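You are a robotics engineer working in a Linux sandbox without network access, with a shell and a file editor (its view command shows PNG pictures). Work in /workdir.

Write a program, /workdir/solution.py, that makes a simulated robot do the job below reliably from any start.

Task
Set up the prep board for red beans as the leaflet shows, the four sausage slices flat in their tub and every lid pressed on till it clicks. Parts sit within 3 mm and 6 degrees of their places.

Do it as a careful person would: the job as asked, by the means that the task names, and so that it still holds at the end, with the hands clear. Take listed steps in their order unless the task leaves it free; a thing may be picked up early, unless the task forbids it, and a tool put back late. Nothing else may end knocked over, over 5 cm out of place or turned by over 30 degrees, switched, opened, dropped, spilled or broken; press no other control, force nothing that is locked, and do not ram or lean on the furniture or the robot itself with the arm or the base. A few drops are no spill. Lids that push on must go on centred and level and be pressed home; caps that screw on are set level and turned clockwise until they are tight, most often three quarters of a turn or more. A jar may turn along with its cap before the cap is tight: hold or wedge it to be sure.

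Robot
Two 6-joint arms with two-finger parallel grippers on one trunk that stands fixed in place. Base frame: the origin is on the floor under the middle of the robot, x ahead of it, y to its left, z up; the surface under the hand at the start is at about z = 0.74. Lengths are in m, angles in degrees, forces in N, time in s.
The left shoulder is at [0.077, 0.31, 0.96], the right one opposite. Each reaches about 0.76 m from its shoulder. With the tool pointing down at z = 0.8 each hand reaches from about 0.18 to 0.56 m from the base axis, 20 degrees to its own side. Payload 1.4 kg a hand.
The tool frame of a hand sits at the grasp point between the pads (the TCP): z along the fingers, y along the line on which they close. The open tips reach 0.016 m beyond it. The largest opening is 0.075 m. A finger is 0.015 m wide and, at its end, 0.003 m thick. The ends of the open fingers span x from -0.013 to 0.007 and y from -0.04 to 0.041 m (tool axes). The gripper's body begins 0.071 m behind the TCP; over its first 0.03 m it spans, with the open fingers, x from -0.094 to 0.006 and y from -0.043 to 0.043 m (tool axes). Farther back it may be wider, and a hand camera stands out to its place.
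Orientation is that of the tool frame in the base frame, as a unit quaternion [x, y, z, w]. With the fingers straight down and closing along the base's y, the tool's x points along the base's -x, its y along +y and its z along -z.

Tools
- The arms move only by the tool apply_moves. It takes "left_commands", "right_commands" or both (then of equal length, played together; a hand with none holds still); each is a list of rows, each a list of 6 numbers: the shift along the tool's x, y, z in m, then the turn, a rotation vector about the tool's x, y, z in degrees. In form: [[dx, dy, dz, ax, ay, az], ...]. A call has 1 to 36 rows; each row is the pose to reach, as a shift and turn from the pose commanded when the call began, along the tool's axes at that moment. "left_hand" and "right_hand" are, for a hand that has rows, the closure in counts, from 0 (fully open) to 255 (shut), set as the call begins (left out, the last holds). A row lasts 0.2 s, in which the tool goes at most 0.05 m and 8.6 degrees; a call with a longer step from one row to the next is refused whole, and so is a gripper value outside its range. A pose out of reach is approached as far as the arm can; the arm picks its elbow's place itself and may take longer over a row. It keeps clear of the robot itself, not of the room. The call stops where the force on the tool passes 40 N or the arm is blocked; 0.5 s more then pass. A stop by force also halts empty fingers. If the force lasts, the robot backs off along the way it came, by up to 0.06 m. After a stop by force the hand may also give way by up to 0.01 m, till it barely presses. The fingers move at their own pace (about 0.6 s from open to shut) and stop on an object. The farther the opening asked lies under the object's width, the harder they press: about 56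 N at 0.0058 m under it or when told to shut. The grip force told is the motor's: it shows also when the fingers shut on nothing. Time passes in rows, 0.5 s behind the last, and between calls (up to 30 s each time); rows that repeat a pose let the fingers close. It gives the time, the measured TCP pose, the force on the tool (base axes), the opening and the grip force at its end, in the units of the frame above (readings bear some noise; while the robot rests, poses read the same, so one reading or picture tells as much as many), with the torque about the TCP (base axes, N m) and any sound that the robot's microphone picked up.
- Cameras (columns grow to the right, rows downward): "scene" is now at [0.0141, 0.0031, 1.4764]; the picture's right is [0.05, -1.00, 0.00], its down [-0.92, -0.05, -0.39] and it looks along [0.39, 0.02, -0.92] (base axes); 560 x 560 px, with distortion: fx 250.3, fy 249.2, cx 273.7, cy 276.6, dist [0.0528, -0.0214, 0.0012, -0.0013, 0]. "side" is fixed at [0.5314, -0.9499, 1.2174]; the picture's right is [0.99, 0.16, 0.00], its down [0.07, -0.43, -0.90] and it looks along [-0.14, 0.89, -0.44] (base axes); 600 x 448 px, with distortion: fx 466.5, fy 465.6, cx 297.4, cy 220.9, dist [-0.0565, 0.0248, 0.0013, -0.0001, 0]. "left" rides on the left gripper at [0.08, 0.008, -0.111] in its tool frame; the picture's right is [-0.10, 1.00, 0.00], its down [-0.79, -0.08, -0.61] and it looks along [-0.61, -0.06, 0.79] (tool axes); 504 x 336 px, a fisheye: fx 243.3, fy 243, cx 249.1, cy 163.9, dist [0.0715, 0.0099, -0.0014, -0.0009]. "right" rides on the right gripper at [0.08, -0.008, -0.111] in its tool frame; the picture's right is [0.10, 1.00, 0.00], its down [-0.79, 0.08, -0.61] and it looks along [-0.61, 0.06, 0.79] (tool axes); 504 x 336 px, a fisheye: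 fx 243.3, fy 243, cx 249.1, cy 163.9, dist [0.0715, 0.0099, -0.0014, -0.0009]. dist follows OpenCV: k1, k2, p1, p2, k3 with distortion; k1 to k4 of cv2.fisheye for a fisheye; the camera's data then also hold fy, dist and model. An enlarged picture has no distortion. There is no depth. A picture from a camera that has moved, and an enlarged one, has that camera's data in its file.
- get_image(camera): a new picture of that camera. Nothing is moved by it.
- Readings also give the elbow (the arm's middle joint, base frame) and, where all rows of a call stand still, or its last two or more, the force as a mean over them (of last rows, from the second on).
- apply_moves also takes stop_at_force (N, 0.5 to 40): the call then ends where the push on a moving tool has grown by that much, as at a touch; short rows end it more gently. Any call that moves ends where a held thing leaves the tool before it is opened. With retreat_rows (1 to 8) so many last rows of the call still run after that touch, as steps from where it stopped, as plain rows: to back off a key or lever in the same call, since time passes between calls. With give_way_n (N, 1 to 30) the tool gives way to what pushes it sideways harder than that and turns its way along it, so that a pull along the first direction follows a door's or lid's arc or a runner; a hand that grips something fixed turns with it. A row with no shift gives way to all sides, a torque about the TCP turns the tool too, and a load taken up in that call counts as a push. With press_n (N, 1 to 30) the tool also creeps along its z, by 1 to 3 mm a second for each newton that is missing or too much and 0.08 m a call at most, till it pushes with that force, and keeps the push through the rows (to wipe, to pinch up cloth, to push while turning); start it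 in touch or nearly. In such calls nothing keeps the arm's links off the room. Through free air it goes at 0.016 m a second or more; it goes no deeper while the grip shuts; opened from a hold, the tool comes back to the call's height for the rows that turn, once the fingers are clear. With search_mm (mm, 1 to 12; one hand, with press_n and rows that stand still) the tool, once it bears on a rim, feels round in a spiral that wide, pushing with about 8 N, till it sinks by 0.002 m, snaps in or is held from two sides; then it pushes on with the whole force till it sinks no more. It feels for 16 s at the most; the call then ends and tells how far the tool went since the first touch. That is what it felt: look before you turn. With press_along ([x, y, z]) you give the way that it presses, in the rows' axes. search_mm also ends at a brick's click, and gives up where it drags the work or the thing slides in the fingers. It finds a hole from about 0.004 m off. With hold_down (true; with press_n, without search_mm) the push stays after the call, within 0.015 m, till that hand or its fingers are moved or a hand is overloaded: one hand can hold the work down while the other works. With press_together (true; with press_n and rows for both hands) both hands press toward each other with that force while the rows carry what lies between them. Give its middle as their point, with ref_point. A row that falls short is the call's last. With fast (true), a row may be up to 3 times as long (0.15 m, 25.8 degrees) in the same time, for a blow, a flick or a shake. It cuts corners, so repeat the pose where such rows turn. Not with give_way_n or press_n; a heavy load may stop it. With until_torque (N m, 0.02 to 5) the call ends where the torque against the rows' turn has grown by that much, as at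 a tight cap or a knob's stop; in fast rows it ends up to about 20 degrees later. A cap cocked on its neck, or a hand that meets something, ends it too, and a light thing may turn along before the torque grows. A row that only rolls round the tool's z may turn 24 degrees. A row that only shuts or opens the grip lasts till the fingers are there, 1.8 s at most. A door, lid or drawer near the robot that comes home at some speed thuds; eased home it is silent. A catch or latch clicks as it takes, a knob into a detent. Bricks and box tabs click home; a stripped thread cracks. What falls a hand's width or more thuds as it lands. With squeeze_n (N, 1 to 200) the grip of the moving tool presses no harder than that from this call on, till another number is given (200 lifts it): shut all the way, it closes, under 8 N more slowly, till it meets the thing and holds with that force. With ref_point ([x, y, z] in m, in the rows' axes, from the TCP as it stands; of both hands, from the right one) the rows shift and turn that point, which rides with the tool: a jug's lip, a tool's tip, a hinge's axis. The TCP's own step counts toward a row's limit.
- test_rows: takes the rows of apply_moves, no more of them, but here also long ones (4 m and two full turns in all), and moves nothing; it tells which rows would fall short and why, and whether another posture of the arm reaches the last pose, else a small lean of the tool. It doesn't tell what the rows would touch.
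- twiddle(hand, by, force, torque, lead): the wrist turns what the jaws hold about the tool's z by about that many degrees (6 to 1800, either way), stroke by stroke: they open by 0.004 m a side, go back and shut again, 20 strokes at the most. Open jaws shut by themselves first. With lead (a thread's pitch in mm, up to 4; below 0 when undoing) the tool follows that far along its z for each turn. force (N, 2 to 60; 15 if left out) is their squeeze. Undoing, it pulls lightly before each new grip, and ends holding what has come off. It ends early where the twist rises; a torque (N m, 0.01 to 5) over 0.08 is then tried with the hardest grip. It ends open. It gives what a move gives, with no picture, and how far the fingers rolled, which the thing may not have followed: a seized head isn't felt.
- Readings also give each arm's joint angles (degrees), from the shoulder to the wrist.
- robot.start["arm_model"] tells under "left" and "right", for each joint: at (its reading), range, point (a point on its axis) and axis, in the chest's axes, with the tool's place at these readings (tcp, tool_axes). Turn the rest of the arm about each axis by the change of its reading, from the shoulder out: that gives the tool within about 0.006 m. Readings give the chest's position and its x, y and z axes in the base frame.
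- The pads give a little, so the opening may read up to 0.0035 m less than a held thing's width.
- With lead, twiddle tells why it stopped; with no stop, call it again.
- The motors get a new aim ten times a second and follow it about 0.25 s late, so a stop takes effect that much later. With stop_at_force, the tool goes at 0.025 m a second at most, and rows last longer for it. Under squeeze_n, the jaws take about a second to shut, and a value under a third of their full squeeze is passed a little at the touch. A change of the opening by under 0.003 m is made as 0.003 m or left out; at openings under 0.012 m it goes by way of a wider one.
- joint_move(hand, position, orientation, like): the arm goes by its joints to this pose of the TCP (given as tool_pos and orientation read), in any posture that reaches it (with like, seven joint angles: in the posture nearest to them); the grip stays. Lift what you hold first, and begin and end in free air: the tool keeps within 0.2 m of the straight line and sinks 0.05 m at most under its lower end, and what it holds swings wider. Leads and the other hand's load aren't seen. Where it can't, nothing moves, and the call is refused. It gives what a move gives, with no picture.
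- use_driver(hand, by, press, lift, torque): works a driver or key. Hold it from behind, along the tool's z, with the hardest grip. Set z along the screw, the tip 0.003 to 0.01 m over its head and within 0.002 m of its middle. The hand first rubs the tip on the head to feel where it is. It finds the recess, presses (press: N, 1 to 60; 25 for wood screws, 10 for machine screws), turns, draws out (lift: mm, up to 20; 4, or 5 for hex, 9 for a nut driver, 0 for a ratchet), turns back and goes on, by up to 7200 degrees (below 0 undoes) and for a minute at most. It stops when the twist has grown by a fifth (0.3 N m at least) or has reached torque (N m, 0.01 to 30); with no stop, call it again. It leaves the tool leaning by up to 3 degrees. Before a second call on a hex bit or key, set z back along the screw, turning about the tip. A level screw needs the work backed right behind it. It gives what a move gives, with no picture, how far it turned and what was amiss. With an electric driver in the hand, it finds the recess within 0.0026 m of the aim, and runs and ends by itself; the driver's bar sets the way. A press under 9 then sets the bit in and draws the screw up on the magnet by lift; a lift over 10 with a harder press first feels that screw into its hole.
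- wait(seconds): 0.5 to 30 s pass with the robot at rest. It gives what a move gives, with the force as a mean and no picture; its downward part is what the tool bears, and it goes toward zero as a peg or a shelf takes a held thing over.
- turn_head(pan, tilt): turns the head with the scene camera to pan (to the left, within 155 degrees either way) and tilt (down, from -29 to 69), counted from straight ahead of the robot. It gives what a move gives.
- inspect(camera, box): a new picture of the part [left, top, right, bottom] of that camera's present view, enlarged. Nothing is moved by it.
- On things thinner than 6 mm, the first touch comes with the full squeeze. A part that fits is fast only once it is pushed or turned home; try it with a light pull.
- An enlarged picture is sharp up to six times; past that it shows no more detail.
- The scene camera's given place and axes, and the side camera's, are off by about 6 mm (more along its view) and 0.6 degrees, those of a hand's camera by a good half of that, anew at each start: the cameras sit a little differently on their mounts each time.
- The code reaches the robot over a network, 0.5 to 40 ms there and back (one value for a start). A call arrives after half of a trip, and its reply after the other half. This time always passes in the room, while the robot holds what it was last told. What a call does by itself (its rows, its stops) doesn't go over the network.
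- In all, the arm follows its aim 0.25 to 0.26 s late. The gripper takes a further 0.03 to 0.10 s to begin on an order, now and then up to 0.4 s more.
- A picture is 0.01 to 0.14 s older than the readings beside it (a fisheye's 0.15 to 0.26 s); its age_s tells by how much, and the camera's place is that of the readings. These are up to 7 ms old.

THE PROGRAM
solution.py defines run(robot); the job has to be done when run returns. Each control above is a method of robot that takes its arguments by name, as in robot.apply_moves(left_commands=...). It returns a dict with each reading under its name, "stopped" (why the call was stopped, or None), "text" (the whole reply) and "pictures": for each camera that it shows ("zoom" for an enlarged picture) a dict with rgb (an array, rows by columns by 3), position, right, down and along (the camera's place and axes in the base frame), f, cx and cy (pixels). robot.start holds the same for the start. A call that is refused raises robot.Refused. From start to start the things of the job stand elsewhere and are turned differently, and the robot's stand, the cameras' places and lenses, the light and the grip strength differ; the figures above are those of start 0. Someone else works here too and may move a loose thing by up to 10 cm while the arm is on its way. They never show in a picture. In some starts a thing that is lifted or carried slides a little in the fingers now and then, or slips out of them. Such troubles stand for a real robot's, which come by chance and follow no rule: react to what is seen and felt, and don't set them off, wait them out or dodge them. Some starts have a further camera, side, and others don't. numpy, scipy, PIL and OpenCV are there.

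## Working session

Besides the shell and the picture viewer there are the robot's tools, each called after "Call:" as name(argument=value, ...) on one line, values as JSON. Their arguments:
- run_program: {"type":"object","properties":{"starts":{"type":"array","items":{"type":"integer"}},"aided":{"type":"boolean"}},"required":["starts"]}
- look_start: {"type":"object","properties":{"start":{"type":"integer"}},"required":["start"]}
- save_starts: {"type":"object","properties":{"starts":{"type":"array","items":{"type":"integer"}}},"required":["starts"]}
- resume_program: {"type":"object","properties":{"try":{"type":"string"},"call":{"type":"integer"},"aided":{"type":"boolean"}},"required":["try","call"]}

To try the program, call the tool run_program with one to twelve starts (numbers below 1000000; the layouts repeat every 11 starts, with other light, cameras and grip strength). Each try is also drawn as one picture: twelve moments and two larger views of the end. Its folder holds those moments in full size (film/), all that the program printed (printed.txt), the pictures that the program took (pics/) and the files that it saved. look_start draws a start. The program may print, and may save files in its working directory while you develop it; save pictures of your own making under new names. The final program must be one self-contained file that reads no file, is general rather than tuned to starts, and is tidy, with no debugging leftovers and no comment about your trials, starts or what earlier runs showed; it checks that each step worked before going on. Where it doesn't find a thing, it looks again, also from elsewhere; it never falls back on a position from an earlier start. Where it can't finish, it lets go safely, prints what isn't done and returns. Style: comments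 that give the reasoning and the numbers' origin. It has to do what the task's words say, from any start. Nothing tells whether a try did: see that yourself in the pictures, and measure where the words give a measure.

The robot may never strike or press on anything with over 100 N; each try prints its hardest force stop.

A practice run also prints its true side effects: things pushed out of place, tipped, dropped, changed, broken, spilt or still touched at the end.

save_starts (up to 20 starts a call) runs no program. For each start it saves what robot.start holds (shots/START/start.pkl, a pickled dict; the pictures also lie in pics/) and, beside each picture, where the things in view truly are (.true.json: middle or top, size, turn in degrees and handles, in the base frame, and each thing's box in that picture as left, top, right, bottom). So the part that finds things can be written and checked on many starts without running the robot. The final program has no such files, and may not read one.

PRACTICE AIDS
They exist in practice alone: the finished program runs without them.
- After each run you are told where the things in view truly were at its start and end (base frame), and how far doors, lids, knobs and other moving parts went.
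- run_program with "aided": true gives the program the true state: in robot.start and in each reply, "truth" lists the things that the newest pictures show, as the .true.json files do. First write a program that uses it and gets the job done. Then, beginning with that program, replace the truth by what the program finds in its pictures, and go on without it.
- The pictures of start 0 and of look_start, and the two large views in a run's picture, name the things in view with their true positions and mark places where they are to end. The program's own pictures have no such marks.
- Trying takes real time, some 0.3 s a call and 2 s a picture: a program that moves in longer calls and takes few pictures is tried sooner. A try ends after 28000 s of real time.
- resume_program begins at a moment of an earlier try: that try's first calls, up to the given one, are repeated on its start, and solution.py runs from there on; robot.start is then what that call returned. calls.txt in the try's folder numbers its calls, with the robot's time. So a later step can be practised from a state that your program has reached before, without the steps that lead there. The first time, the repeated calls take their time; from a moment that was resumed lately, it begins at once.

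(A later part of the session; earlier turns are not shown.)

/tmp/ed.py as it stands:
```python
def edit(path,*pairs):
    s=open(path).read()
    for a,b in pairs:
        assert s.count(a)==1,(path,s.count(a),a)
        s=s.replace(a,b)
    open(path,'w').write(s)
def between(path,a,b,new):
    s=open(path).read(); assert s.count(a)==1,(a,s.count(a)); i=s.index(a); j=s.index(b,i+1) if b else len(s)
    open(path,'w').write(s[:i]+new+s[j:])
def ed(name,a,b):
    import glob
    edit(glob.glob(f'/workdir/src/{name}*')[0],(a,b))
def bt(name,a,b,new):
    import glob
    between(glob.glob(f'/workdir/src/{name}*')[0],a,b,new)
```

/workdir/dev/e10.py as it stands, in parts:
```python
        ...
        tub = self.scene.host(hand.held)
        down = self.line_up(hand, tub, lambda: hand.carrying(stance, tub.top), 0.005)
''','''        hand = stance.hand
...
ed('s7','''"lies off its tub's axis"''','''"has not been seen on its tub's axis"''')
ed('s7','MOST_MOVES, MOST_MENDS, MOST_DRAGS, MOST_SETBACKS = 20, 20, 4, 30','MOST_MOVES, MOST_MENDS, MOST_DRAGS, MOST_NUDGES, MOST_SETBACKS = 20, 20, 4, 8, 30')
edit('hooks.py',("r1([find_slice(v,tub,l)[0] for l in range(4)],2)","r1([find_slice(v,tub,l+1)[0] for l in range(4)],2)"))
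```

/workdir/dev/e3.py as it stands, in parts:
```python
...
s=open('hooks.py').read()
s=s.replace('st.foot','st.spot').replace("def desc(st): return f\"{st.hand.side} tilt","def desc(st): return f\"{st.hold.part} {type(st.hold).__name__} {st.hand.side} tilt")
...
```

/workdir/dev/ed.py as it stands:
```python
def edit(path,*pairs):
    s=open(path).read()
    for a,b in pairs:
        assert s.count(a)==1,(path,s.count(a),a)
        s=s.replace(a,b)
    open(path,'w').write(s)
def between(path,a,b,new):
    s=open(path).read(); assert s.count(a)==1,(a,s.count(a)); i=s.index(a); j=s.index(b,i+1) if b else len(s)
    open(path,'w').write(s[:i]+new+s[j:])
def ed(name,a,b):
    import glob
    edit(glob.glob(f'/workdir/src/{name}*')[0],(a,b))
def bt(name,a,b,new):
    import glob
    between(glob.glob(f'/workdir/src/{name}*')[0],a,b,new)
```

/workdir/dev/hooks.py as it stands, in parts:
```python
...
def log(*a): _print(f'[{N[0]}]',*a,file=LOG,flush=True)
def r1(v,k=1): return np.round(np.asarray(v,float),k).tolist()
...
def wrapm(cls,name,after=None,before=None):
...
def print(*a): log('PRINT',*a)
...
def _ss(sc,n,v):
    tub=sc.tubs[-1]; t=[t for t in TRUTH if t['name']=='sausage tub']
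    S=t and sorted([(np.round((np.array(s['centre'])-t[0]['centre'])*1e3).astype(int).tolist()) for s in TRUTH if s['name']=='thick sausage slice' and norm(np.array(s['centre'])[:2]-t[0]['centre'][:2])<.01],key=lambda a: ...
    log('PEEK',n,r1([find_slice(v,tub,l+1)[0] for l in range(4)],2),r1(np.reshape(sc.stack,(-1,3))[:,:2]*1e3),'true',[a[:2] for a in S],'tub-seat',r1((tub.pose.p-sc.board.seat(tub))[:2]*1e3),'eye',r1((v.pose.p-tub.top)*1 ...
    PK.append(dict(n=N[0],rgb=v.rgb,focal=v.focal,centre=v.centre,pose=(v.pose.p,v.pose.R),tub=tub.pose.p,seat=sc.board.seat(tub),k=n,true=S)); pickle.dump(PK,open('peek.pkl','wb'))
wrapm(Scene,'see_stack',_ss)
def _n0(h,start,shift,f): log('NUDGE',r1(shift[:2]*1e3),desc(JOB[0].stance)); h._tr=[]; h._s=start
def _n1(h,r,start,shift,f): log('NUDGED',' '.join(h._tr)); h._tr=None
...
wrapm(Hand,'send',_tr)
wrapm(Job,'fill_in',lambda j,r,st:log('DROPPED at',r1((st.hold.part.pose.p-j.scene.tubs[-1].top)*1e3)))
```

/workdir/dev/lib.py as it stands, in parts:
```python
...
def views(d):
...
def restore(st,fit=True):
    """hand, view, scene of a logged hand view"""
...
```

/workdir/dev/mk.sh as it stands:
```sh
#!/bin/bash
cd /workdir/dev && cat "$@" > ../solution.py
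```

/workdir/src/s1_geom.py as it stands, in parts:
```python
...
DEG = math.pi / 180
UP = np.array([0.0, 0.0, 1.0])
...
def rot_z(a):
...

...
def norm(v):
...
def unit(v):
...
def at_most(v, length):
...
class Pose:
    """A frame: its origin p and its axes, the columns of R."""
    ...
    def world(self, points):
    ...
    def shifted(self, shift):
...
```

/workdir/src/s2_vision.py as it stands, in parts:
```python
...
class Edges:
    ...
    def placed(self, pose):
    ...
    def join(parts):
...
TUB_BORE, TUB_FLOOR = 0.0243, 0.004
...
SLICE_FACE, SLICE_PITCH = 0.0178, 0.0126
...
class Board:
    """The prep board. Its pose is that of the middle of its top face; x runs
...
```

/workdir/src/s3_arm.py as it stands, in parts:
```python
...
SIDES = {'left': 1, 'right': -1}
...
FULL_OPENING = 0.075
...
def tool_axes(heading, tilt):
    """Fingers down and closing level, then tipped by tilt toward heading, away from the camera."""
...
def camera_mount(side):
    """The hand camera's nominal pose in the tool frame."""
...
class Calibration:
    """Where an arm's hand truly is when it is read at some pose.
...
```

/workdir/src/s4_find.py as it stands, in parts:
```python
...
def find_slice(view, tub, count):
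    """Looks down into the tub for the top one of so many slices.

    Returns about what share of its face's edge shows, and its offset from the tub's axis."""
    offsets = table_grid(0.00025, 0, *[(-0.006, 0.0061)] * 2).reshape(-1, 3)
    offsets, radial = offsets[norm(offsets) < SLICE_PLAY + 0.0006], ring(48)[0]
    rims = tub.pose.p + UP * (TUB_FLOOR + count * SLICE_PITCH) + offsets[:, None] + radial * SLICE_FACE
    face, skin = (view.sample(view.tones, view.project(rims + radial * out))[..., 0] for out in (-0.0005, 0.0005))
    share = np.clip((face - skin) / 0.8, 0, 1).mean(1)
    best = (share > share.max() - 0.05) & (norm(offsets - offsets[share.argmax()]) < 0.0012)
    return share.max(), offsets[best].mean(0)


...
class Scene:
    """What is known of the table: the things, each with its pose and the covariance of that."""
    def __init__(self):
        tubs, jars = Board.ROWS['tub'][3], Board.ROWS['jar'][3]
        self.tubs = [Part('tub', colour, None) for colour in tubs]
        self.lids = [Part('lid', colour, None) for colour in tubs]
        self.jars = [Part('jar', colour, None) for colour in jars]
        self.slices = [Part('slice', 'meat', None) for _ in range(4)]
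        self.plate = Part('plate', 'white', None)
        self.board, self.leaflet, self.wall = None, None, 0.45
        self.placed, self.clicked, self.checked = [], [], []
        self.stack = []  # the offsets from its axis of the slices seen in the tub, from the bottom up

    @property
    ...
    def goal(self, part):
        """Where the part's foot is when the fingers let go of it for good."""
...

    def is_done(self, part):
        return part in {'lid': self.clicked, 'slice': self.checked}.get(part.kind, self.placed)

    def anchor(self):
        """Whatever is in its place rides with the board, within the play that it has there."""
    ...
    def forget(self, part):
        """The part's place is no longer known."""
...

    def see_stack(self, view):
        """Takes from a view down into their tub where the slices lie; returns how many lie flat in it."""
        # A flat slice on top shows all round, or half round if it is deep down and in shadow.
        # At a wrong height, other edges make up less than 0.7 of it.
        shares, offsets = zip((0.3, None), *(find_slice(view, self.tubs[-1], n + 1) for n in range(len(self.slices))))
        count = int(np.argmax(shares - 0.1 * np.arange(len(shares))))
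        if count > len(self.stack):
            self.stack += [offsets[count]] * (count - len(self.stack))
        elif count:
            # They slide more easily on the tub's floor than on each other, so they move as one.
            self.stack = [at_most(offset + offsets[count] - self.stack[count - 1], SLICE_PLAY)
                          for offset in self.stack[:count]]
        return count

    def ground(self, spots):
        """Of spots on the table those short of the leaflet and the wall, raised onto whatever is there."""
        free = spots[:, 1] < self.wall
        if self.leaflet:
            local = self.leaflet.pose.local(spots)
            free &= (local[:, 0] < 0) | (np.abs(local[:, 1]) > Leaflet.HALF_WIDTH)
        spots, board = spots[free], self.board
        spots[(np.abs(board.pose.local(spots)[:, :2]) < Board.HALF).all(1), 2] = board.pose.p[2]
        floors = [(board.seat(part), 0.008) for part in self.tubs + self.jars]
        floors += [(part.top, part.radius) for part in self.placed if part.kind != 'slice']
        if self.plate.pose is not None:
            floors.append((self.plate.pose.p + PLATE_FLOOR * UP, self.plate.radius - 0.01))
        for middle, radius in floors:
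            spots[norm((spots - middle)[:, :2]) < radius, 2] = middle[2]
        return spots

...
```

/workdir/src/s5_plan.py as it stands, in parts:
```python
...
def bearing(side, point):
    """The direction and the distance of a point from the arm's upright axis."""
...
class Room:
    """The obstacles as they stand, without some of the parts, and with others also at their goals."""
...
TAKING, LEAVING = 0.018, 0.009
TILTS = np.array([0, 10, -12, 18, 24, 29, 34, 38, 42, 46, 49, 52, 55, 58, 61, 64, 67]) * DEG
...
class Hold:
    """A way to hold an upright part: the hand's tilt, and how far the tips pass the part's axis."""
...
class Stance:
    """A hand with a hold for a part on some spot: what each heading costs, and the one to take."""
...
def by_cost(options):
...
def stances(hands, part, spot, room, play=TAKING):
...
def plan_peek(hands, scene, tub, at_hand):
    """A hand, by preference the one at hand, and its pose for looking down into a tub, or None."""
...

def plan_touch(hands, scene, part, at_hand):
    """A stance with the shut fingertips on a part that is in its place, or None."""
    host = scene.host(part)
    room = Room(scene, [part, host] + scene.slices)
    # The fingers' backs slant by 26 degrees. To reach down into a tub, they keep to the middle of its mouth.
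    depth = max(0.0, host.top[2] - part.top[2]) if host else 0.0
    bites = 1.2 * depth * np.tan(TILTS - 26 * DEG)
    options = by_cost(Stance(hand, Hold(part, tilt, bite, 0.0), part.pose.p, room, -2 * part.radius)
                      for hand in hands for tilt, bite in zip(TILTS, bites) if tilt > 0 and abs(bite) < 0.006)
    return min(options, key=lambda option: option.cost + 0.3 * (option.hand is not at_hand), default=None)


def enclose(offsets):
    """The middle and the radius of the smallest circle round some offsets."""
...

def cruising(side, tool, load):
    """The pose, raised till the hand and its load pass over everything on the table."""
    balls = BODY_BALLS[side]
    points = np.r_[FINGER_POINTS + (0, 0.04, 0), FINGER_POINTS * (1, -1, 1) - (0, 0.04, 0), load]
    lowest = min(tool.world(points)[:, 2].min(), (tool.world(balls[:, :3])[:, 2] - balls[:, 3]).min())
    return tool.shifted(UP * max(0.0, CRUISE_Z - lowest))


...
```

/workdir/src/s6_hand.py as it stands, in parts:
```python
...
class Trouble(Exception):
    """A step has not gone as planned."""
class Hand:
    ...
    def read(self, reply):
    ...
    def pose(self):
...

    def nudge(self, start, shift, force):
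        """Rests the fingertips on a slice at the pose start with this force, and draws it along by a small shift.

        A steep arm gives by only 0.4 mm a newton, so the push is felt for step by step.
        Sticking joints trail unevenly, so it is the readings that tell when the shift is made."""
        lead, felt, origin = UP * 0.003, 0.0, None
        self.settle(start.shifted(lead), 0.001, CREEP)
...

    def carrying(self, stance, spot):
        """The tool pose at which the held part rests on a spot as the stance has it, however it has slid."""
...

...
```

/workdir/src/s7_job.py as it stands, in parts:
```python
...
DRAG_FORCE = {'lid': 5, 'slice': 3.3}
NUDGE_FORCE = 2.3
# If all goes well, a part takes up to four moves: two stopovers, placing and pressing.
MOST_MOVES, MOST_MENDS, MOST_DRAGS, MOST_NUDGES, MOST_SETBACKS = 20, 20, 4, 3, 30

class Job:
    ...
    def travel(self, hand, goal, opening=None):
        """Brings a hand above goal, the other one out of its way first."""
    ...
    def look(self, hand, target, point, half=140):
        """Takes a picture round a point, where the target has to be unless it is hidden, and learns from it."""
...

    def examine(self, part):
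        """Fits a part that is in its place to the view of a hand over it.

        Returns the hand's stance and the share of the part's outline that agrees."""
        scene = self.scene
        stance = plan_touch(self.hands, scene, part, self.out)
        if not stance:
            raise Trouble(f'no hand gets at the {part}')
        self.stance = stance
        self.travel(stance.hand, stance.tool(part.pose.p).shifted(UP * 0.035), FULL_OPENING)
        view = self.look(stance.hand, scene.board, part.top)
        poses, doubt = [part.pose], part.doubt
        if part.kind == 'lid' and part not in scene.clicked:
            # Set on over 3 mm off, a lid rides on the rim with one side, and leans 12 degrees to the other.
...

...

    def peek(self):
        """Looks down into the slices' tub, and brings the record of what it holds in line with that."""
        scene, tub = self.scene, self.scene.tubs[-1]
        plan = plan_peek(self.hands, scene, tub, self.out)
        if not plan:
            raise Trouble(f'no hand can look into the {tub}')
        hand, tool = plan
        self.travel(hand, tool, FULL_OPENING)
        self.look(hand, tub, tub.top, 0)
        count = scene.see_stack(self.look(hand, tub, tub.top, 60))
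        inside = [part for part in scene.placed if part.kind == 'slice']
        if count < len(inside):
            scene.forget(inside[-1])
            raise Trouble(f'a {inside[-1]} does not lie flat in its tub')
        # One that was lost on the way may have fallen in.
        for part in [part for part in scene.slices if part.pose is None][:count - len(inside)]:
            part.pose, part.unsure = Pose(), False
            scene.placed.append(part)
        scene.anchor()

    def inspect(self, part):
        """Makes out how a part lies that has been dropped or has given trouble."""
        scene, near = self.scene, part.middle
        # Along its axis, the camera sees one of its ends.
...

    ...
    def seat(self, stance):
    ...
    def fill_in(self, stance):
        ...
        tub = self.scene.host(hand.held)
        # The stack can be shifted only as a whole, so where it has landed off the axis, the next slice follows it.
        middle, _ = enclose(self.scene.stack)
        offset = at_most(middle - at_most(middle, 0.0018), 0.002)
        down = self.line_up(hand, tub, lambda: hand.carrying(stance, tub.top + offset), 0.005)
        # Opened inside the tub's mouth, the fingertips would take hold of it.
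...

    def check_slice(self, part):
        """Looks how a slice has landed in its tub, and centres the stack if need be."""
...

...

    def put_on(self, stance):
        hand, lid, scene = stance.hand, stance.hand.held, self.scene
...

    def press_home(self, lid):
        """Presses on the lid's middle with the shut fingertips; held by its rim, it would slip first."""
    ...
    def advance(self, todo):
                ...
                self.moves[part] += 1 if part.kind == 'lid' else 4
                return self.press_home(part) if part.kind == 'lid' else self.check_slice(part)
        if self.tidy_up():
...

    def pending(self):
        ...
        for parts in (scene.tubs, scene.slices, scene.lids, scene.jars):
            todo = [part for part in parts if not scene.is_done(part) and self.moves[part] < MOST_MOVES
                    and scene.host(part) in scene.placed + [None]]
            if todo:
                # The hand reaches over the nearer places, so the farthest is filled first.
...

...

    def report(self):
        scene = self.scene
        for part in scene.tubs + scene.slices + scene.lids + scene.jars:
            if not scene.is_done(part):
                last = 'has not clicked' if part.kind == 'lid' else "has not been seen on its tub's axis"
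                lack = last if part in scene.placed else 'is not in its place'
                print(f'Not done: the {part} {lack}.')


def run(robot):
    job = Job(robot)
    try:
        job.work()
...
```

```bash
cd /workdir/dev; cp -r ../src ../src_bak9; python - <<'E'
from ed import *
bt('s5','def plan_touch(','def cruising(','')
bt('s6','    def nudge(self','    def carrying(','')
bt('s4','    def see_stack(self, view):','    def ground(','''    def see_stack(self, view):
        """How many slices a view down into their tub shows flat in it. Notes how far off its axis the top one is."""
        # A flat slice on top shows all round, or half round if it is deep down and in shadow.
        # At a wrong height, other edges make up less than 0.7 of it.
        shares, offsets = zip((0.3, 0.0), *(find_slice(view, self.tubs[-1], n + 1) for n in range(len(self.slices))))
        count = int(np.argmax(shares - 0.1 * np.arange(len(shares))))
        self.scatter[count] = offsets[count]
        return count

''')
ed('s4',"        self.stack = []  # the offsets from its axis of the slices seen in the tub, from the bottom up\n","        self.scatter = {}  # how far off their tub's axis the slices lie, by their place in the stack\n")
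ed('s4',"Returns about what share of its face's edge shows, and its offset from the tub's axis.","Returns about what share of its face's edge shows, and how far off the tub's axis it lies.")
ed('s4',"    return share.max(), offsets[best].mean(0)","    return share.max(), norm(offsets[best].mean(0))")
ed('s4','''    def is_done(self, part):''','''    def is_due(self, part):
        """Whether all is in place that has to be there before the part."""
        host = self.host(part)
        # A lid would crush a slice that has not come to lie flat.
        contents = self.slices if part is self.lids[-1] else []
        return not host or all(other in self.placed for other in [host] + contents)

    def is_done(self, part):''')
bt('s7','    def examine(self, part):','        view = self.look(stance.hand, scene.board, part.top)','''    def examine(self, part):
        """Fits a part that is in its place to the view of a hand over it.

        Returns a stance with the fingertips on it, and the share of its outline that agrees."""
        scene = self.scene
        room = Room(scene, [part, scene.host(part)] + scene.slices)
        options = by_cost(Stance(hand, Hold(part, tilt, 0.0, 0.0), part.pose.p, room, -2 * part.radius)
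                          for hand in self.hands for tilt in TILTS if tilt > 0)
        if not options:
            raise Trouble(f'no hand gets at the {part}')
        stance = self.stance = min(options, key=lambda option: option.cost + 0.3 * (option.hand is not self.out))
        self.travel(stance.hand, stance.tool(part.pose.p).shifted(UP * 0.035), FULL_OPENING)
''')
bt('s7','    def check_slice(self, part):','    def put_on(','')
ed('s7','''        # The stack can be shifted only as a whole, so where it has landed off the axis, the next slice follows it.
        middle, _ = enclose(self.scene.stack)
        offset = at_most(middle - at_most(middle, 0.0018), 0.002)
''','')
ed('s7',"hand.carrying(stance, tub.top + offset), 0.005)","hand.carrying(stance, tub.top), 0.005)")
ed('s7',"NUDGE_FORCE = 2.3\n","")
ed('s7',"MOST_MOVES, MOST_MENDS, MOST_DRAGS, MOST_NUDGES, MOST_SETBACKS = 20, 20, 4, 3, 30","MOST_MOVES, MOST_MENDS, MOST_DRAGS, MOST_SETBACKS = 20, 20, 4, 30")
ed('s7',"two stopovers, placing and pressing.","two stopovers, placing, and pressing or checking.")
bt('s7','    def peek(self):','    def inspect(','''    def peek(self):
        """Looks down into the slices' tub, and brings the record of what it holds in line with that."""
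        scene, tub = self.scene, self.scene.tubs[-1]
        plan = plan_peek(self.hands, scene, tub, self.out)
        if not plan:
            raise Trouble(f'no hand can look into the {tub}')
        hand, tool = plan
        self.travel(hand, tool, FULL_OPENING)
        self.look(hand, tub, tub.top, 0)
        count = scene.see_stack(self.look(hand, tub, tub.top, 60))
        inside = [part for part in scene.placed if part.kind == 'slice']
        if count < len(inside):
            scene.forget(inside[-1])
            raise Trouble(f'a {inside[-1]} does not lie flat in its tub')
        # One that was lost on the way may have fallen in.
        fallen_in = [part for part in scene.slices if part.pose is None][:count - len(inside)]
        for part in fallen_in:
            part.pose, part.unsure = Pose(), False
        scene.placed += fallen_in
        scene.checked = inside + fallen_in
        scene.anchor()

''')
ed('s7',"self.press_home(part) if part.kind == 'lid' else self.check_slice(part)","self.press_home(part) if part.kind == 'lid' else self.peek()")
ed('s7','''            todo = [part for part in parts if not scene.is_done(part) and self.moves[part] < MOST_MOVES
                    and scene.host(part) in scene.placed + [None]]
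''','''            todo = [part for part in parts
                    if scene.is_due(part) and not scene.is_done(part) and self.moves[part] < MOST_MOVES]
''')
bt('s7','    def report(self):','\n\ndef run(','''    def report(self):
        scene = self.scene
        for part in scene.tubs + scene.slices + scene.lids + scene.jars:
            if not scene.is_done(part):
                last = 'has not clicked' if part.kind == 'lid' else 'has not been seen flat in its tub'
                print(f'Not done: the {part} {last if part in scene.placed else "is not in its place"}.')
        # The fingers don't fit in beside a slice, and drawn along by its top, it shears the stack.
        for level, offset in scene.scatter.items():
            if offset > 0.003:
                print(f'Not done: slice {level} lies flat in its tub, but {1000 * offset:.1f} mm off its axis.')
''')
E
grep -n "at_most\|enclose\|\.stack\|reach_for\|nudge(" ../src/*.py; diff <(cat ../src_bak7/s*.py) <(cat ../src/s*.py)
```

```text
../src/s1_geom.py:65:def at_most(v, length):
../src/s2_vision.py:63:                xy = np.stack([x * gain + 2 * p1 * x * y + p2 * (r2 + 2 * x * x),
../src/s2_vision.py:403:        moved = np.stack([view.project(self.points + 1e-4 * axis) for axis in np.eye(3)], -1)
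../src/s2_vision.py:427:        shifts = np.stack(np.meshgrid(grid, grid), -1).reshape(-1, 2)
../src/s4_find.py:31:    return np.stack([x, y, np.full_like(x, z)], -1)
../src/s4_find.py:131:        points = np.stack([np.broadcast_to(xs, y.shape), y, np.full_like(y, TABLE_Z)], -1)
64a65,68
> def at_most(v, length):
>     return unit(v) * min(norm(v), length)
> 
> 
259a264,266
> # A slice's pale face is ringed by its dark skin. In a stack, each takes up a little more than its height.
> SLICE_FACE, SLICE_PITCH = 0.0178, 0.0126
> SLICE_PLAY = TUB_BORE - SHAPES['slice'][0]
1137a1145,1157
> def find_slice(view, tub, count):
>     """Looks down into the tub for the top one of so many slices.
> 
>     Returns about what share of its face's edge shows, and how far off the tub's axis it lies."""
>     offsets = table_grid(0.00025, 0, *[(-0.006, 0.0061)] * 2).reshape(-1, 3)
>     offsets, radial = offsets[norm(offsets) < SLICE_PLAY + 0.0006], ring(48)[0]
>     rims = tub.pose.p + UP * (TUB_FLOOR + count * SLICE_PITCH) + offsets[:, None] + radial * SLICE_FACE
>     face, skin = (view.sample(view.tones, view.project(rims + radial * out))[..., 0] for out in (-0.0005, 0.0005))
>     share = np.clip((face - skin) / 0.8, 0, 1).mean(1)
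>     best = (share > share.max() - 0.05) & (norm(offsets - offsets[share.argmax()]) < 0.0012)
>     return share.max(), norm(offsets[best].mean(0))
> 
> 
1165c1185,1186
<         self.placed, self.clicked = [], []
---
>         self.placed, self.clicked, self.checked = [], [], []
>         self.scatter = {}  # how far off their tub's axis the slices lie, by their place in the stack
1201a1223,1229
>     def is_due(self, part):
>         """Whether all is in place that has to be there before the part."""
>         host = self.host(part)
>         # A lid would crush a slice that has not come to lie flat.
>         contents = self.slices if part is self.lids[-1] else []
>         return not host or all(other in self.placed for other in [host] + contents)
> 
1203c1231
<         return part in (self.clicked if part.kind == 'lid' else self.placed)
---
>         return part in {'lid': self.clicked, 'slice': self.checked}.get(part.kind, self.placed)
1215c1243
<                 stack, play = stack + part.height, 0.003
---
>                 stack, play = stack + SLICE_PITCH, 0.003
1222c1250
<         for record in (self.placed, self.clicked):
---
>         for record in (self.placed, self.clicked, self.checked):
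1242a1271,1279
>     def see_stack(self, view):
>         """How many slices a view down into their tub shows flat in it. Notes how far off its axis the top one is."""
>         # A flat slice on top shows all round, or half round if it is deep down and in shadow.
>         # At a wrong height, other edges make up less than 0.7 of it.
>         shares, offsets = zip((0.3, 0.0), *(find_slice(view, self.tubs[-1], n + 1) for n in range(len(self.slices))))
>         count = int(np.argmax(shares - 0.1 * np.arange(len(shares))))
>         self.scatter[count] = offsets[count]
>         return count
> 
1840a1878,1893
> def plan_peek(hands, scene, tub, at_hand):
>     """A hand, by preference the one at hand, and its pose for looking down into a tub, or None."""
>     room, best = Room(scene), (math.inf, None)
>     for hand, tilt, roll, slant in itertools.product(hands, range(-20, 41, 10), range(-90, 91, 30), (0, 6, 12, 18)):
>         axes = tool_axes(bearing(hand.side, tub.top)[0], tilt * DEG) @ rot_z(roll * DEG)
>         camera = Pose(R=axes) @ hand.mount
>         sight = unit(math.tan(slant * DEG) * unit(camera.R[:, 2] * (1, 1, 0)) - UP)
>         across, down, along = sight @ camera.R
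>         # The fingers fill the picture's lower half. From 0.17 m, they just clear the tub.
>         if abs(math.atan2(across, along)) < 38 * DEG and -27 * DEG < math.asin(down) < 0:
>             tool = Pose(tub.top - 0.17 * sight - camera.p, axes)
>             cost = stance_cost(hand, tool, tub.top, room, FULL_OPENING) + (slant / 12) ** 2 + (hand is not at_hand)
>             best = min(best, (cost, (hand, tool)), key=lambda pair: pair[0])
>     return best[1]
> 
> 
2151c2204,2205
<         axes = np.kron(np.eye(2), tool.R)
---
>         # Level along the pads, across them, and down.
>         axes = np.kron(np.eye(2), swing(tool.R[:, 2], -UP) @ tool.R)
2153c2207
<         def attempt(slide, turn, reach):
---
>         def attempt(slides, turn, reach):
2156c2210
<             doubt = spread((slide, min(slide, 0.001), slide), (0.4 * DEG, turn, 0.4 * DEG))
---
>             doubt = spread(slides, (0.4 * DEG, turn, 0.4 * DEG))
2160c2214,2223
<         support, in_hand = attempt(0.0018, 0.8 * DEG, 0)
---
>         def is_plain(slid):
>             # A slide along the line of sight changes only its size, which is too easily feigned.
>             before, after = (pose.world(UP * part.height / 2) for pose in (self.in_hand, slid))
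>             shift, sight = after - before, unit(before - self.mount.p)
>             turn = norm(self.in_hand.step_to(slid)[3:])
>             return abs(shift @ sight) < 2 * norm(np.cross(shift, sight)) or turn > 12 * DEG
> 
>         # A slice shows better on the plate than between the fingers, save for its height.
>         slides = (0.0008, 0.0002, 0.0015) if part.kind == 'slice' else (0.0018, 0.001, 0.0018)
>         support, in_hand = attempt(slides, 0.8 * DEG, 0)
2163,2166c2226,2230
<             slid = max(attempt(0.004, 5 * DEG, 2 * DEG), attempt(0.008, 12 * DEG, 5 * DEG), key=lambda pair: pair[0])
<             if slid[0] > max(0.55, support + 0.15):
<                 if earlier and (np.abs(earlier.step_to(slid[1])) < np.repeat((0.002, 3 * DEG), 3)).all():
<                     support, in_hand = slid
---
>             fits = attempt((0.004, 0.001, 0.004), 5 * DEG, 2 * DEG), attempt((0.008, 0.001, 0.008), 12 * DEG, 5 * DEG)
>             better, slid = max(fits, key=lambda pair: pair[0] * is_plain(pair[1]))
>             if better > max(0.55, support + 0.15) and is_plain(slid):
>                 if earlier and (np.abs(earlier.step_to(slid)) < np.repeat((0.002, 3 * DEG), 3)).all():
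>                     support, in_hand = better, slid
2168c2232
<                     self.suspected = slid[1]
---
>                     self.suspected = slid
2172a2237,2238
> 
> 
2181c2247
< # If all goes well, a part takes up to four moves: two stopovers, placing and pressing.
---
> # If all goes well, a part takes up to four moves: two stopovers, placing, and pressing or checking.
2276a2343,2344
>         if part.kind == 'slice':
>             self.peek()
2307c2375
<         """Brings an empty hand over a part that is in its place, and fits the part to its view.
---
>         """Fits a part that is in its place to the view of a hand over it.
2309c2377
<         Returns the stance, with the fingertips on the part, and the share of its outline that agrees."""
---
>         Returns a stance with the fingertips on it, and the share of its outline that agrees."""
2332c2400,2422
<         return self.examine(part)[1] > (0.35 if part.kind == 'slice' else 0.25)
---
>         return self.examine(part)[1] > 0.25
> 
>     def peek(self):
>         """Looks down into the slices' tub, and brings the record of what it holds in line with that."""
>         scene, tub = self.scene, self.scene.tubs[-1]
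>         plan = plan_peek(self.hands, scene, tub, self.out)
>         if not plan:
>             raise Trouble(f'no hand can look into the {tub}')
>         hand, tool = plan
>         self.travel(hand, tool, FULL_OPENING)
>         self.look(hand, tub, tub.top, 0)
>         count = scene.see_stack(self.look(hand, tub, tub.top, 60))
>         inside = [part for part in scene.placed if part.kind == 'slice']
>         if count < len(inside):
>             scene.forget(inside[-1])
>             raise Trouble(f'a {inside[-1]} does not lie flat in its tub')
>         # One that was lost on the way may have fallen in.
>         fallen_in = [part for part in scene.slices if part.pose is None][:count - len(inside)]
>         for part in fallen_in:
>             part.pose, part.unsure = Pose(), False
>         scene.placed += fallen_in
>         scene.checked = inside + fallen_in
>         scene.anchor()
2517,2520d2606
<         # Only four slices that all lie flat bring the last one to just under the tub's rim.
<         if part.kind == 'slice' and all(map(scene.is_done, scene.slices)) and not self.confirm(part):
<             scene.forget(part)
<             raise Trouble('the last slice does not lie flat on the other three')
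2577,2578c2663,2664
<                 self.moves[part] += 1
<                 return self.press_home(part)
---
>                 self.moves[part] += 1 if part.kind == 'lid' else 4
>                 return self.press_home(part) if part.kind == 'lid' else self.peek()
2600,2601c2686,2687
<             todo = [part for part in parts if not scene.is_done(part) and self.moves[part] < MOST_MOVES
<                     and scene.host(part) in scene.placed + [None]]
---
>             todo = [part for part in parts
>                     if scene.is_due(part) and not scene.is_done(part) and self.moves[part] < MOST_MOVES]
2668,2669c2754,2759
<                 lack = 'has not clicked' if part in scene.placed else 'is not in its place'
<                 print(f'Not done: the {part} {lack}.')
---
>                 last = 'has not clicked' if part.kind == 'lid' else 'has not been seen flat in its tub'
>                 print(f'Not done: the {part} {last if part in scene.placed else "is not in its place"}.')
>         # The fingers don't fit in beside a slice, and drawn along by its top, it shears the stack.
>         for level, offset in scene.scatter.items():
>             if offset > 0.003:
>                 print(f'Not done: slice {level} lies flat in its tub, but {1000 * offset:.1f} mm off its axis.')
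```

```bash
cd /workdir/dev; python - <<'E'
from ed import *
ed('s1','''def at_most(v, length):
    return unit(v) * min(norm(v), length)


''','')
E
cat > h9.py <<'E'
from lib import *
class H:
    def __init__(s,side): s.side=side; s.calibration=Calibration(side); s.mount=camera_mount(side)
hands=[H(s) for s in SIDES]; rng=np.random.default_rng(0)
for x in (0.27,0.35,0.5,0.6,0.64,0.68,0.72):
    row=[]
    for y in (-0.15,-0.07,0,0.07,0.15,0.25):
        sc=Scene(); sc.wall=.62; yaw=math.atan2(y-.04,x-.48)-math.atan2(.042,.12); sc.board=Board(Pose((0,0,.762),rot_z(yaw)))
        sc.board.pose=sc.board.pose.shifted((np.array([x,y,0])-sc.board.seat(sc.tubs[-1]))*(1,1,0))
        for t in sc.tubs: t.pose=Pose(); sc.placed.append(t)
        sc.anchor(); s=sc.slices[0]; tub=sc.tubs[-1]
        put=stances(hands,s,sc.goal(s),Room(sc,[s,tub]),LEAVING); pk=plan_peek(hands,sc,tub,None)
        sl=pk and round(math.acos(unit(pk[1].world(pk[0].mount.p)-tub.top)[2])/DEG)
        row.append(f"{round(put[0].hold.tilt/DEG) if put else '--':>3}/{sl if pk else '--':<3}")
    print(x,*row,flush=True)
E
timeout 500 python h9.py
```

```text
0.27   0/0     0/6     0/6     0/6     0/0     0/0  
0.35   0/6     0/6     0/6     0/6     0/6     0/6  
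0.5   0/6    10/6    18/6    10/6     0/6     0/6  
0.6  24/6    34/12   38/18   34/12   24/6    24/6  
0.64  34/12   38/18   46/--   38/18   34/12   29/12 
0.68  42/--   49/--   55/--   49/--   42/--   38/18 
0.72  52/--   58/--   67/--   58/--   52/--   49/-- 
```

```bash
cd /workdir/dev; python - <<'E'
from ed import *
bt('s5','def plan_peek(','        axes = tool_axes(bearing(hand.side, tub.top)','''def plan_peek(hands, scene, tub, depth, at_hand):
    """A hand, by preference the one at hand, and its pose for looking this deep into a tub, or None."""
    room, best = Room(scene), (math.inf, None)
    # The tub's wall may hide up to a third of what lies there.
    slants = [slant for slant in (0, 6, 12, 18, 27, 36, 45) if depth * math.tan(slant * DEG) < 0.015]
    for hand, tilt, roll, slant in itertools.product(hands, range(-20, 61, 10), range(-90, 91, 30), slants):
''')
bt('s7','        plan = plan_peek(self.hands','        if count < len(inside):','''        inside = [part for part in scene.placed if part.kind == 'slice']
        plan = plan_peek(self.hands, scene, tub, tub.height - TUB_FLOOR - len(inside) * SLICE_PITCH, self.out)
        if not plan and len(inside) == len(scene.slices):
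            raise Trouble(f'no hand can look into the {tub}')
        if not plan:
            # In a far tub only the last slice shows, but that is at its height only if all lie flat.
            scene.checked = inside
            return
        hand, tool = plan
        self.travel(hand, tool, FULL_OPENING)
        self.look(hand, tub, tub.top, 0)
        count = scene.see_stack(self.look(hand, tub, tub.top, 60))
''')
s=open('h9.py').read()
s=s.replace("; pk=plan_peek(hands,sc,tub,None)\n","\n").replace("        sl=pk and round(math.acos(unit(pk[1].world(pk[0].mount.p)-tub.top)[2])/DEG)\n","        sl=[(lambda pk:str(round(math.acos(min(1,unit(pk[1].world(pk[0].mount.p)-tub.top)[2]))/DEG)) if pk else '-')(plan_peek(hands,sc,tub,.056-n*.0126,None)) for n in (1,2,3,4)]\n").replace("{sl if pk else '--':<3}","{','.join(sl):<12}").replace("(0.27,0.35,0.5,0.6,0.64,0.68,0.72)","(0.35,0.6,0.64,0.68,0.72)")
open('h9.py','w').write(s)
E
time timeout 500 python h9.py
cat > h10.py <<'E'
from lib import *
import re
for d in sorted(glob.glob('/workdir/runs/0[34]*')+glob.glob('/workdir/runs/053*')):
    try: L=open(d+'/log.txt').read()
    except Exception: continue
    ns=[int(m) for m in re.findall(r'\[(\d+)\] +examined sausage slice',L)][:1]
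    lv=[4]*len(ns)
    if '053' in d: continue
    if not ns: continue
    for st in views(d.split('/')[-1]):
        if st['n'] in ns:
            h,v,sc,f=restore(st); tub=sc.tubs[-1]
            sh=[find_slice(v,tub,n+1) for n in range(4)]
            print(d[-11:],'slant',round(math.acos(unit(v.pose.p-tub.top)[2])/DEG),[round(float(a),2) for a,b in sh],round(sh[3][1]*1e3,1),'count',sc.see_stack(v),flush=True)
E
timeout 400 python h10.py
```

```text
0.35   0/6,6,6,6        0/6,6,6,6        0/6,6,6,6        0/6,6,6,6        0/6,6,6,6        0/6,6,6,6     
0.6  24/6,6,6,6       34/12,12,12,12   38/18,18,18,18   34/12,12,12,12   24/6,6,6,6       24/6,6,6,6     
0.64  34/12,12,12,12   38/18,18,18,18   46/18,18,18,18   38/18,18,18,18   34/12,12,12,12   29/12,12,12,12 
0.68  42/18,18,18,18   49/-,-,27,27     55/-,-,27,27     49/-,-,27,27     42/18,18,18,18   38/18,18,18,18 
0.72  52/-,-,27,27     58/-,-,36,36     67/-,-,-,45      58/-,-,36,36     52/-,-,27,27     49/-,-,27,27   
032_start43 slant 57 [0.02, 0.03, 0.1, 0.39] 4.0 count 0
032_start46 slant 36 [0.05, 0.09, 0.2, 0.49] 5.6 count 0
032_start50 slant 43 [0.02, 0.06, 0.19, 0.72] 1.2 count 4
035_start51 slant 35 [0.05, 0.1, 0.38, 0.96] 1.2 count 4
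035_start52 slant 36 [0.05, 0.13, 0.32, 0.98] 1.1 count 4
035_start53 slant 35 [0.04, 0.09, 0.34, 0.69] 0.9 count 0
037_start55 slant 52 [0.02, 0.03, 0.12, 0.77] 1.2 count 4
037_start56 slant 65 [0.02, 0.02, 0.02, 0.45] 2.3 count 0
037_start58 slant 47 [0.06, 0.05, 0.13, 0.88] 0.2 count 4
038_start60 slant 34 [0.05, 0.09, 0.25, 0.9] 1.4 count 4
038_start61 slant 41 [0.04, 0.08, 0.27, 0.92] 1.2 count 4
038_start62 slant 37 [0.03, 0.11, 0.34, 0.85] 0.9 count 4
038_start63 slant 36 [0.04, 0.11, 0.31, 0.99] 0.3 count 4
038_start64 slant 34 [0.05, 0.09, 0.33, 0.92] 1.6 count 4
038_start65 slant 52 [0.03, 0.03, 0.14, 0.76] 2.0 count 4
039_start63 slant 36 [0.05, 0.13, 0.37, 1.0] 2.0 count 4
039_start66 slant 50 [0.03, 0.04, 0.14, 0.66] 1.4 count 0
039_start67 slant 61 [0.02, 0.02, 0.05, 0.6] 1.5 count 0
040_start68 slant 35 [0.06, 0.13, 0.43, 1.0] 2.2 count 4
040_start69 slant 45 [0.03, 0.05, 0.13, 0.79] 1.4 count 4
040_start70 slant 61 [0.01, 0.02, 0.04, 0.39] 1.4 count 0
040_start71 slant 36 [0.07, 0.12, 0.39, 1.0] 1.8 count 4
040_start72 slant 43 [0.03, 0.06, 0.21, 0.74] 2.6 count 4
040_start73 slant 36 [0.05, 0.1, 0.39, 0.99] 1.3 count 4
040_start74 slant 36 [0.04, 0.12, 0.33, 0.98] 1.2 count 4
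040_start75 slant 35 [0.06, 0.1, 0.34, 0.89] 1.3 count 4
040_start76 slant 51 [0.02, 0.03, 0.12, 0.66] 1.3 count 0
040_start77 slant 53 [0.02, 0.03, 0.1, 0.7] 1.0 count 4
040_start78 slant 62 [0.02, 0.02, 0.05, 0.6] 0.9 count 0
2_start9917 slant 44 [0.02, 0.06, 0.17, 0.74] 2.4 count 4
045_start83 slant 42 [0.03, 0.06, 0.19, 0.97] 0.6 count 4
045_start90 slant 36 [0.06, 0.11, 0.38, 0.97] 1.4 count 4
real	0m24.724s
user	0m24.852s
sys	0m0.040s
Traceback (most recent call last):
  File "/workdir/dev/h10.py", line 10, in <module>
    for st in views(d.split('/')[-1]):
              ~~~~~^^^^^^^^^^^^^^^^^^
  File "/workdir/dev/lib.py", line 27, in views
    with open(f'/workdir/runs/{d}/views.pkl','rb') as f:
         ~~~~^^^^^^^^^^^^^^^^^^^^^^^^^^^^^^^^^^^^^
FileNotFoundError: [Errno 2] No such file or directory: '/workdir/runs/049_start68/views.pkl'
```

```bash
cd /workdir/dev; python - <<'E'
from ed import *
ed('s7',"        # The fingers don't fit in beside a slice, and drawn along by its top, it shears the stack.\n","        # There is no mending this, since the fingers don't fit in beside a slice.\n")
ed('s6',"# A slice shows better on the plate than between the fingers, save for its height.","# Little of a slice shows between the fingers, so it is trusted to sit about as it was taken.")
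edit('hooks.py',("r1(np.reshape(sc.stack,(-1,3))[:,:2]*1e3)","{k:round(v*1e3,1) for k,v in sc.scatter.items()}"))
between('hooks.py','def _n0(','wrapm(Job,\'fill_in\',lambda j,r,st:log(\'DROPPED','')
E
./mk.sh ../src/s*.py; python tidy.py; python -m pyflakes ../solution.py 2>&1 | head; awk 'length>120' ../solution.py | wc -l; grep -n -B3 "^# -----" ../solution.py | grep -A3 -E "^[0-9]+-[^#]*[a-z)]$" | head -30; md5sum ../solution.py; wc -l ../solution.py; sed -n '/def peek/,/def inspect/p' ../solution.py
```

```text
unused import numpy
unused def run
unused arg edges eye
unused arg crossing grow
['    """The prep board. Its pose is that of the middle of its top face; x runs', 'def run(robot):']
python3.13: No module named pyflakes
0
22-from scipy import ndimage
23-from scipy.spatial.transform import Rotation
24-
25:# ---------------------------------------------------------------------------
26-# Geometry
--
115-        return math.acos(min(1.0, max(-1.0, self.R[2, 2])))
116-
117-
118:# ---------------------------------------------------------------------------
--
200-        cv2.polylines(self.usable, [hull], True, 0, max(1, int(2 * margin)))
201-
202-
203:# ---------------------------------------------------------------------------
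--
661-        return left
662-
663-
664:# ---------------------------------------------------------------------------
--
1348-            part.pose = part.flipped()
1349-        return support > 0.45
1350:# ---------------------------------------------------------------------------
1351-# Planning
--
1921-    return None
1922-
1923-
1924:# ---------------------------------------------------------------------------
88f9a15de3c870db89b0f2ea1a4d2a9b  ../solution.py
2772 ../solution.py
    def peek(self):
        """Looks down into the slices' tub, and brings the record of what it holds in line with that."""
        scene, tub = self.scene, self.scene.tubs[-1]
        inside = [part for part in scene.placed if part.kind == 'slice']
        plan = plan_peek(self.hands, scene, tub, tub.height - TUB_FLOOR - len(inside) * SLICE_PITCH, self.out)
        if not plan and len(inside) == len(scene.slices):
            raise Trouble(f'no hand can look into the {tub}')
        if not plan:
            # In a far tub only the last slice shows, but that is at its height only if all lie flat.
            scene.checked = inside
            return
        hand, tool = plan
        self.travel(hand, tool, FULL_OPENING)
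        self.look(hand, tub, tub.top, 0)
        count = scene.see_stack(self.look(hand, tub, tub.top, 60))
        if count < len(inside):
            scene.forget(inside[-1])
            raise Trouble(f'a {inside[-1]} does not lie flat in its tub')
        # One that was lost on the way may have fallen in.
        fallen_in = [part for part in scene.slices if part.pose is None][:count - len(inside)]
        for part in fallen_in:
            part.pose, part.unsure = Pose(), False
        scene.placed += fallen_in
        scene.checked = inside + fallen_in
        scene.anchor()

    def inspect(self, part):
```

```bash
cd /workdir/dev; for f in ../src/s[1-6]*.py; do python - "$f" <<'E'
import sys
s=open(sys.argv[1]).read().rstrip('\n')+'\n\n\n'; open(sys.argv[1],'w').write(s)
E
done; ./mk.sh ../src/s*.py; python - <<'E'
import re
s=open('/workdir/solution.py').read()
print([s[m.start()-12:m.start()+4] for m in re.finditer(r'# -{75}\n# \w',s)]); print('\n\n\n\n' in s)
compile(s,'x','exec')
E
cp ../solution.py final_054.py; rm -rf ../src_bak10; cp -r ../src ../src_bak10; md5sum ../solution.py; ls ../runs | grep -c "start300"; df -h /workdir | tail -n 1
```

```text
['t Rotation\n\n# --', '[2, 2])))\n\n\n# --', 'margin)))\n\n\n# --', 'ges[keep]\n\n\n# --', 'turn left\n\n\n# --', ' @ gain.T\n\n\n# --', 'rt > 0.45\n\n\n# --', 'turn None\n\n\n# --', 'n support\n\n\n# --']
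False
fb98a4e03a0cad6d1b64f04f2d89056d  ../solution.py
0
/dev/vda        252G   11G   71G  13% /
```

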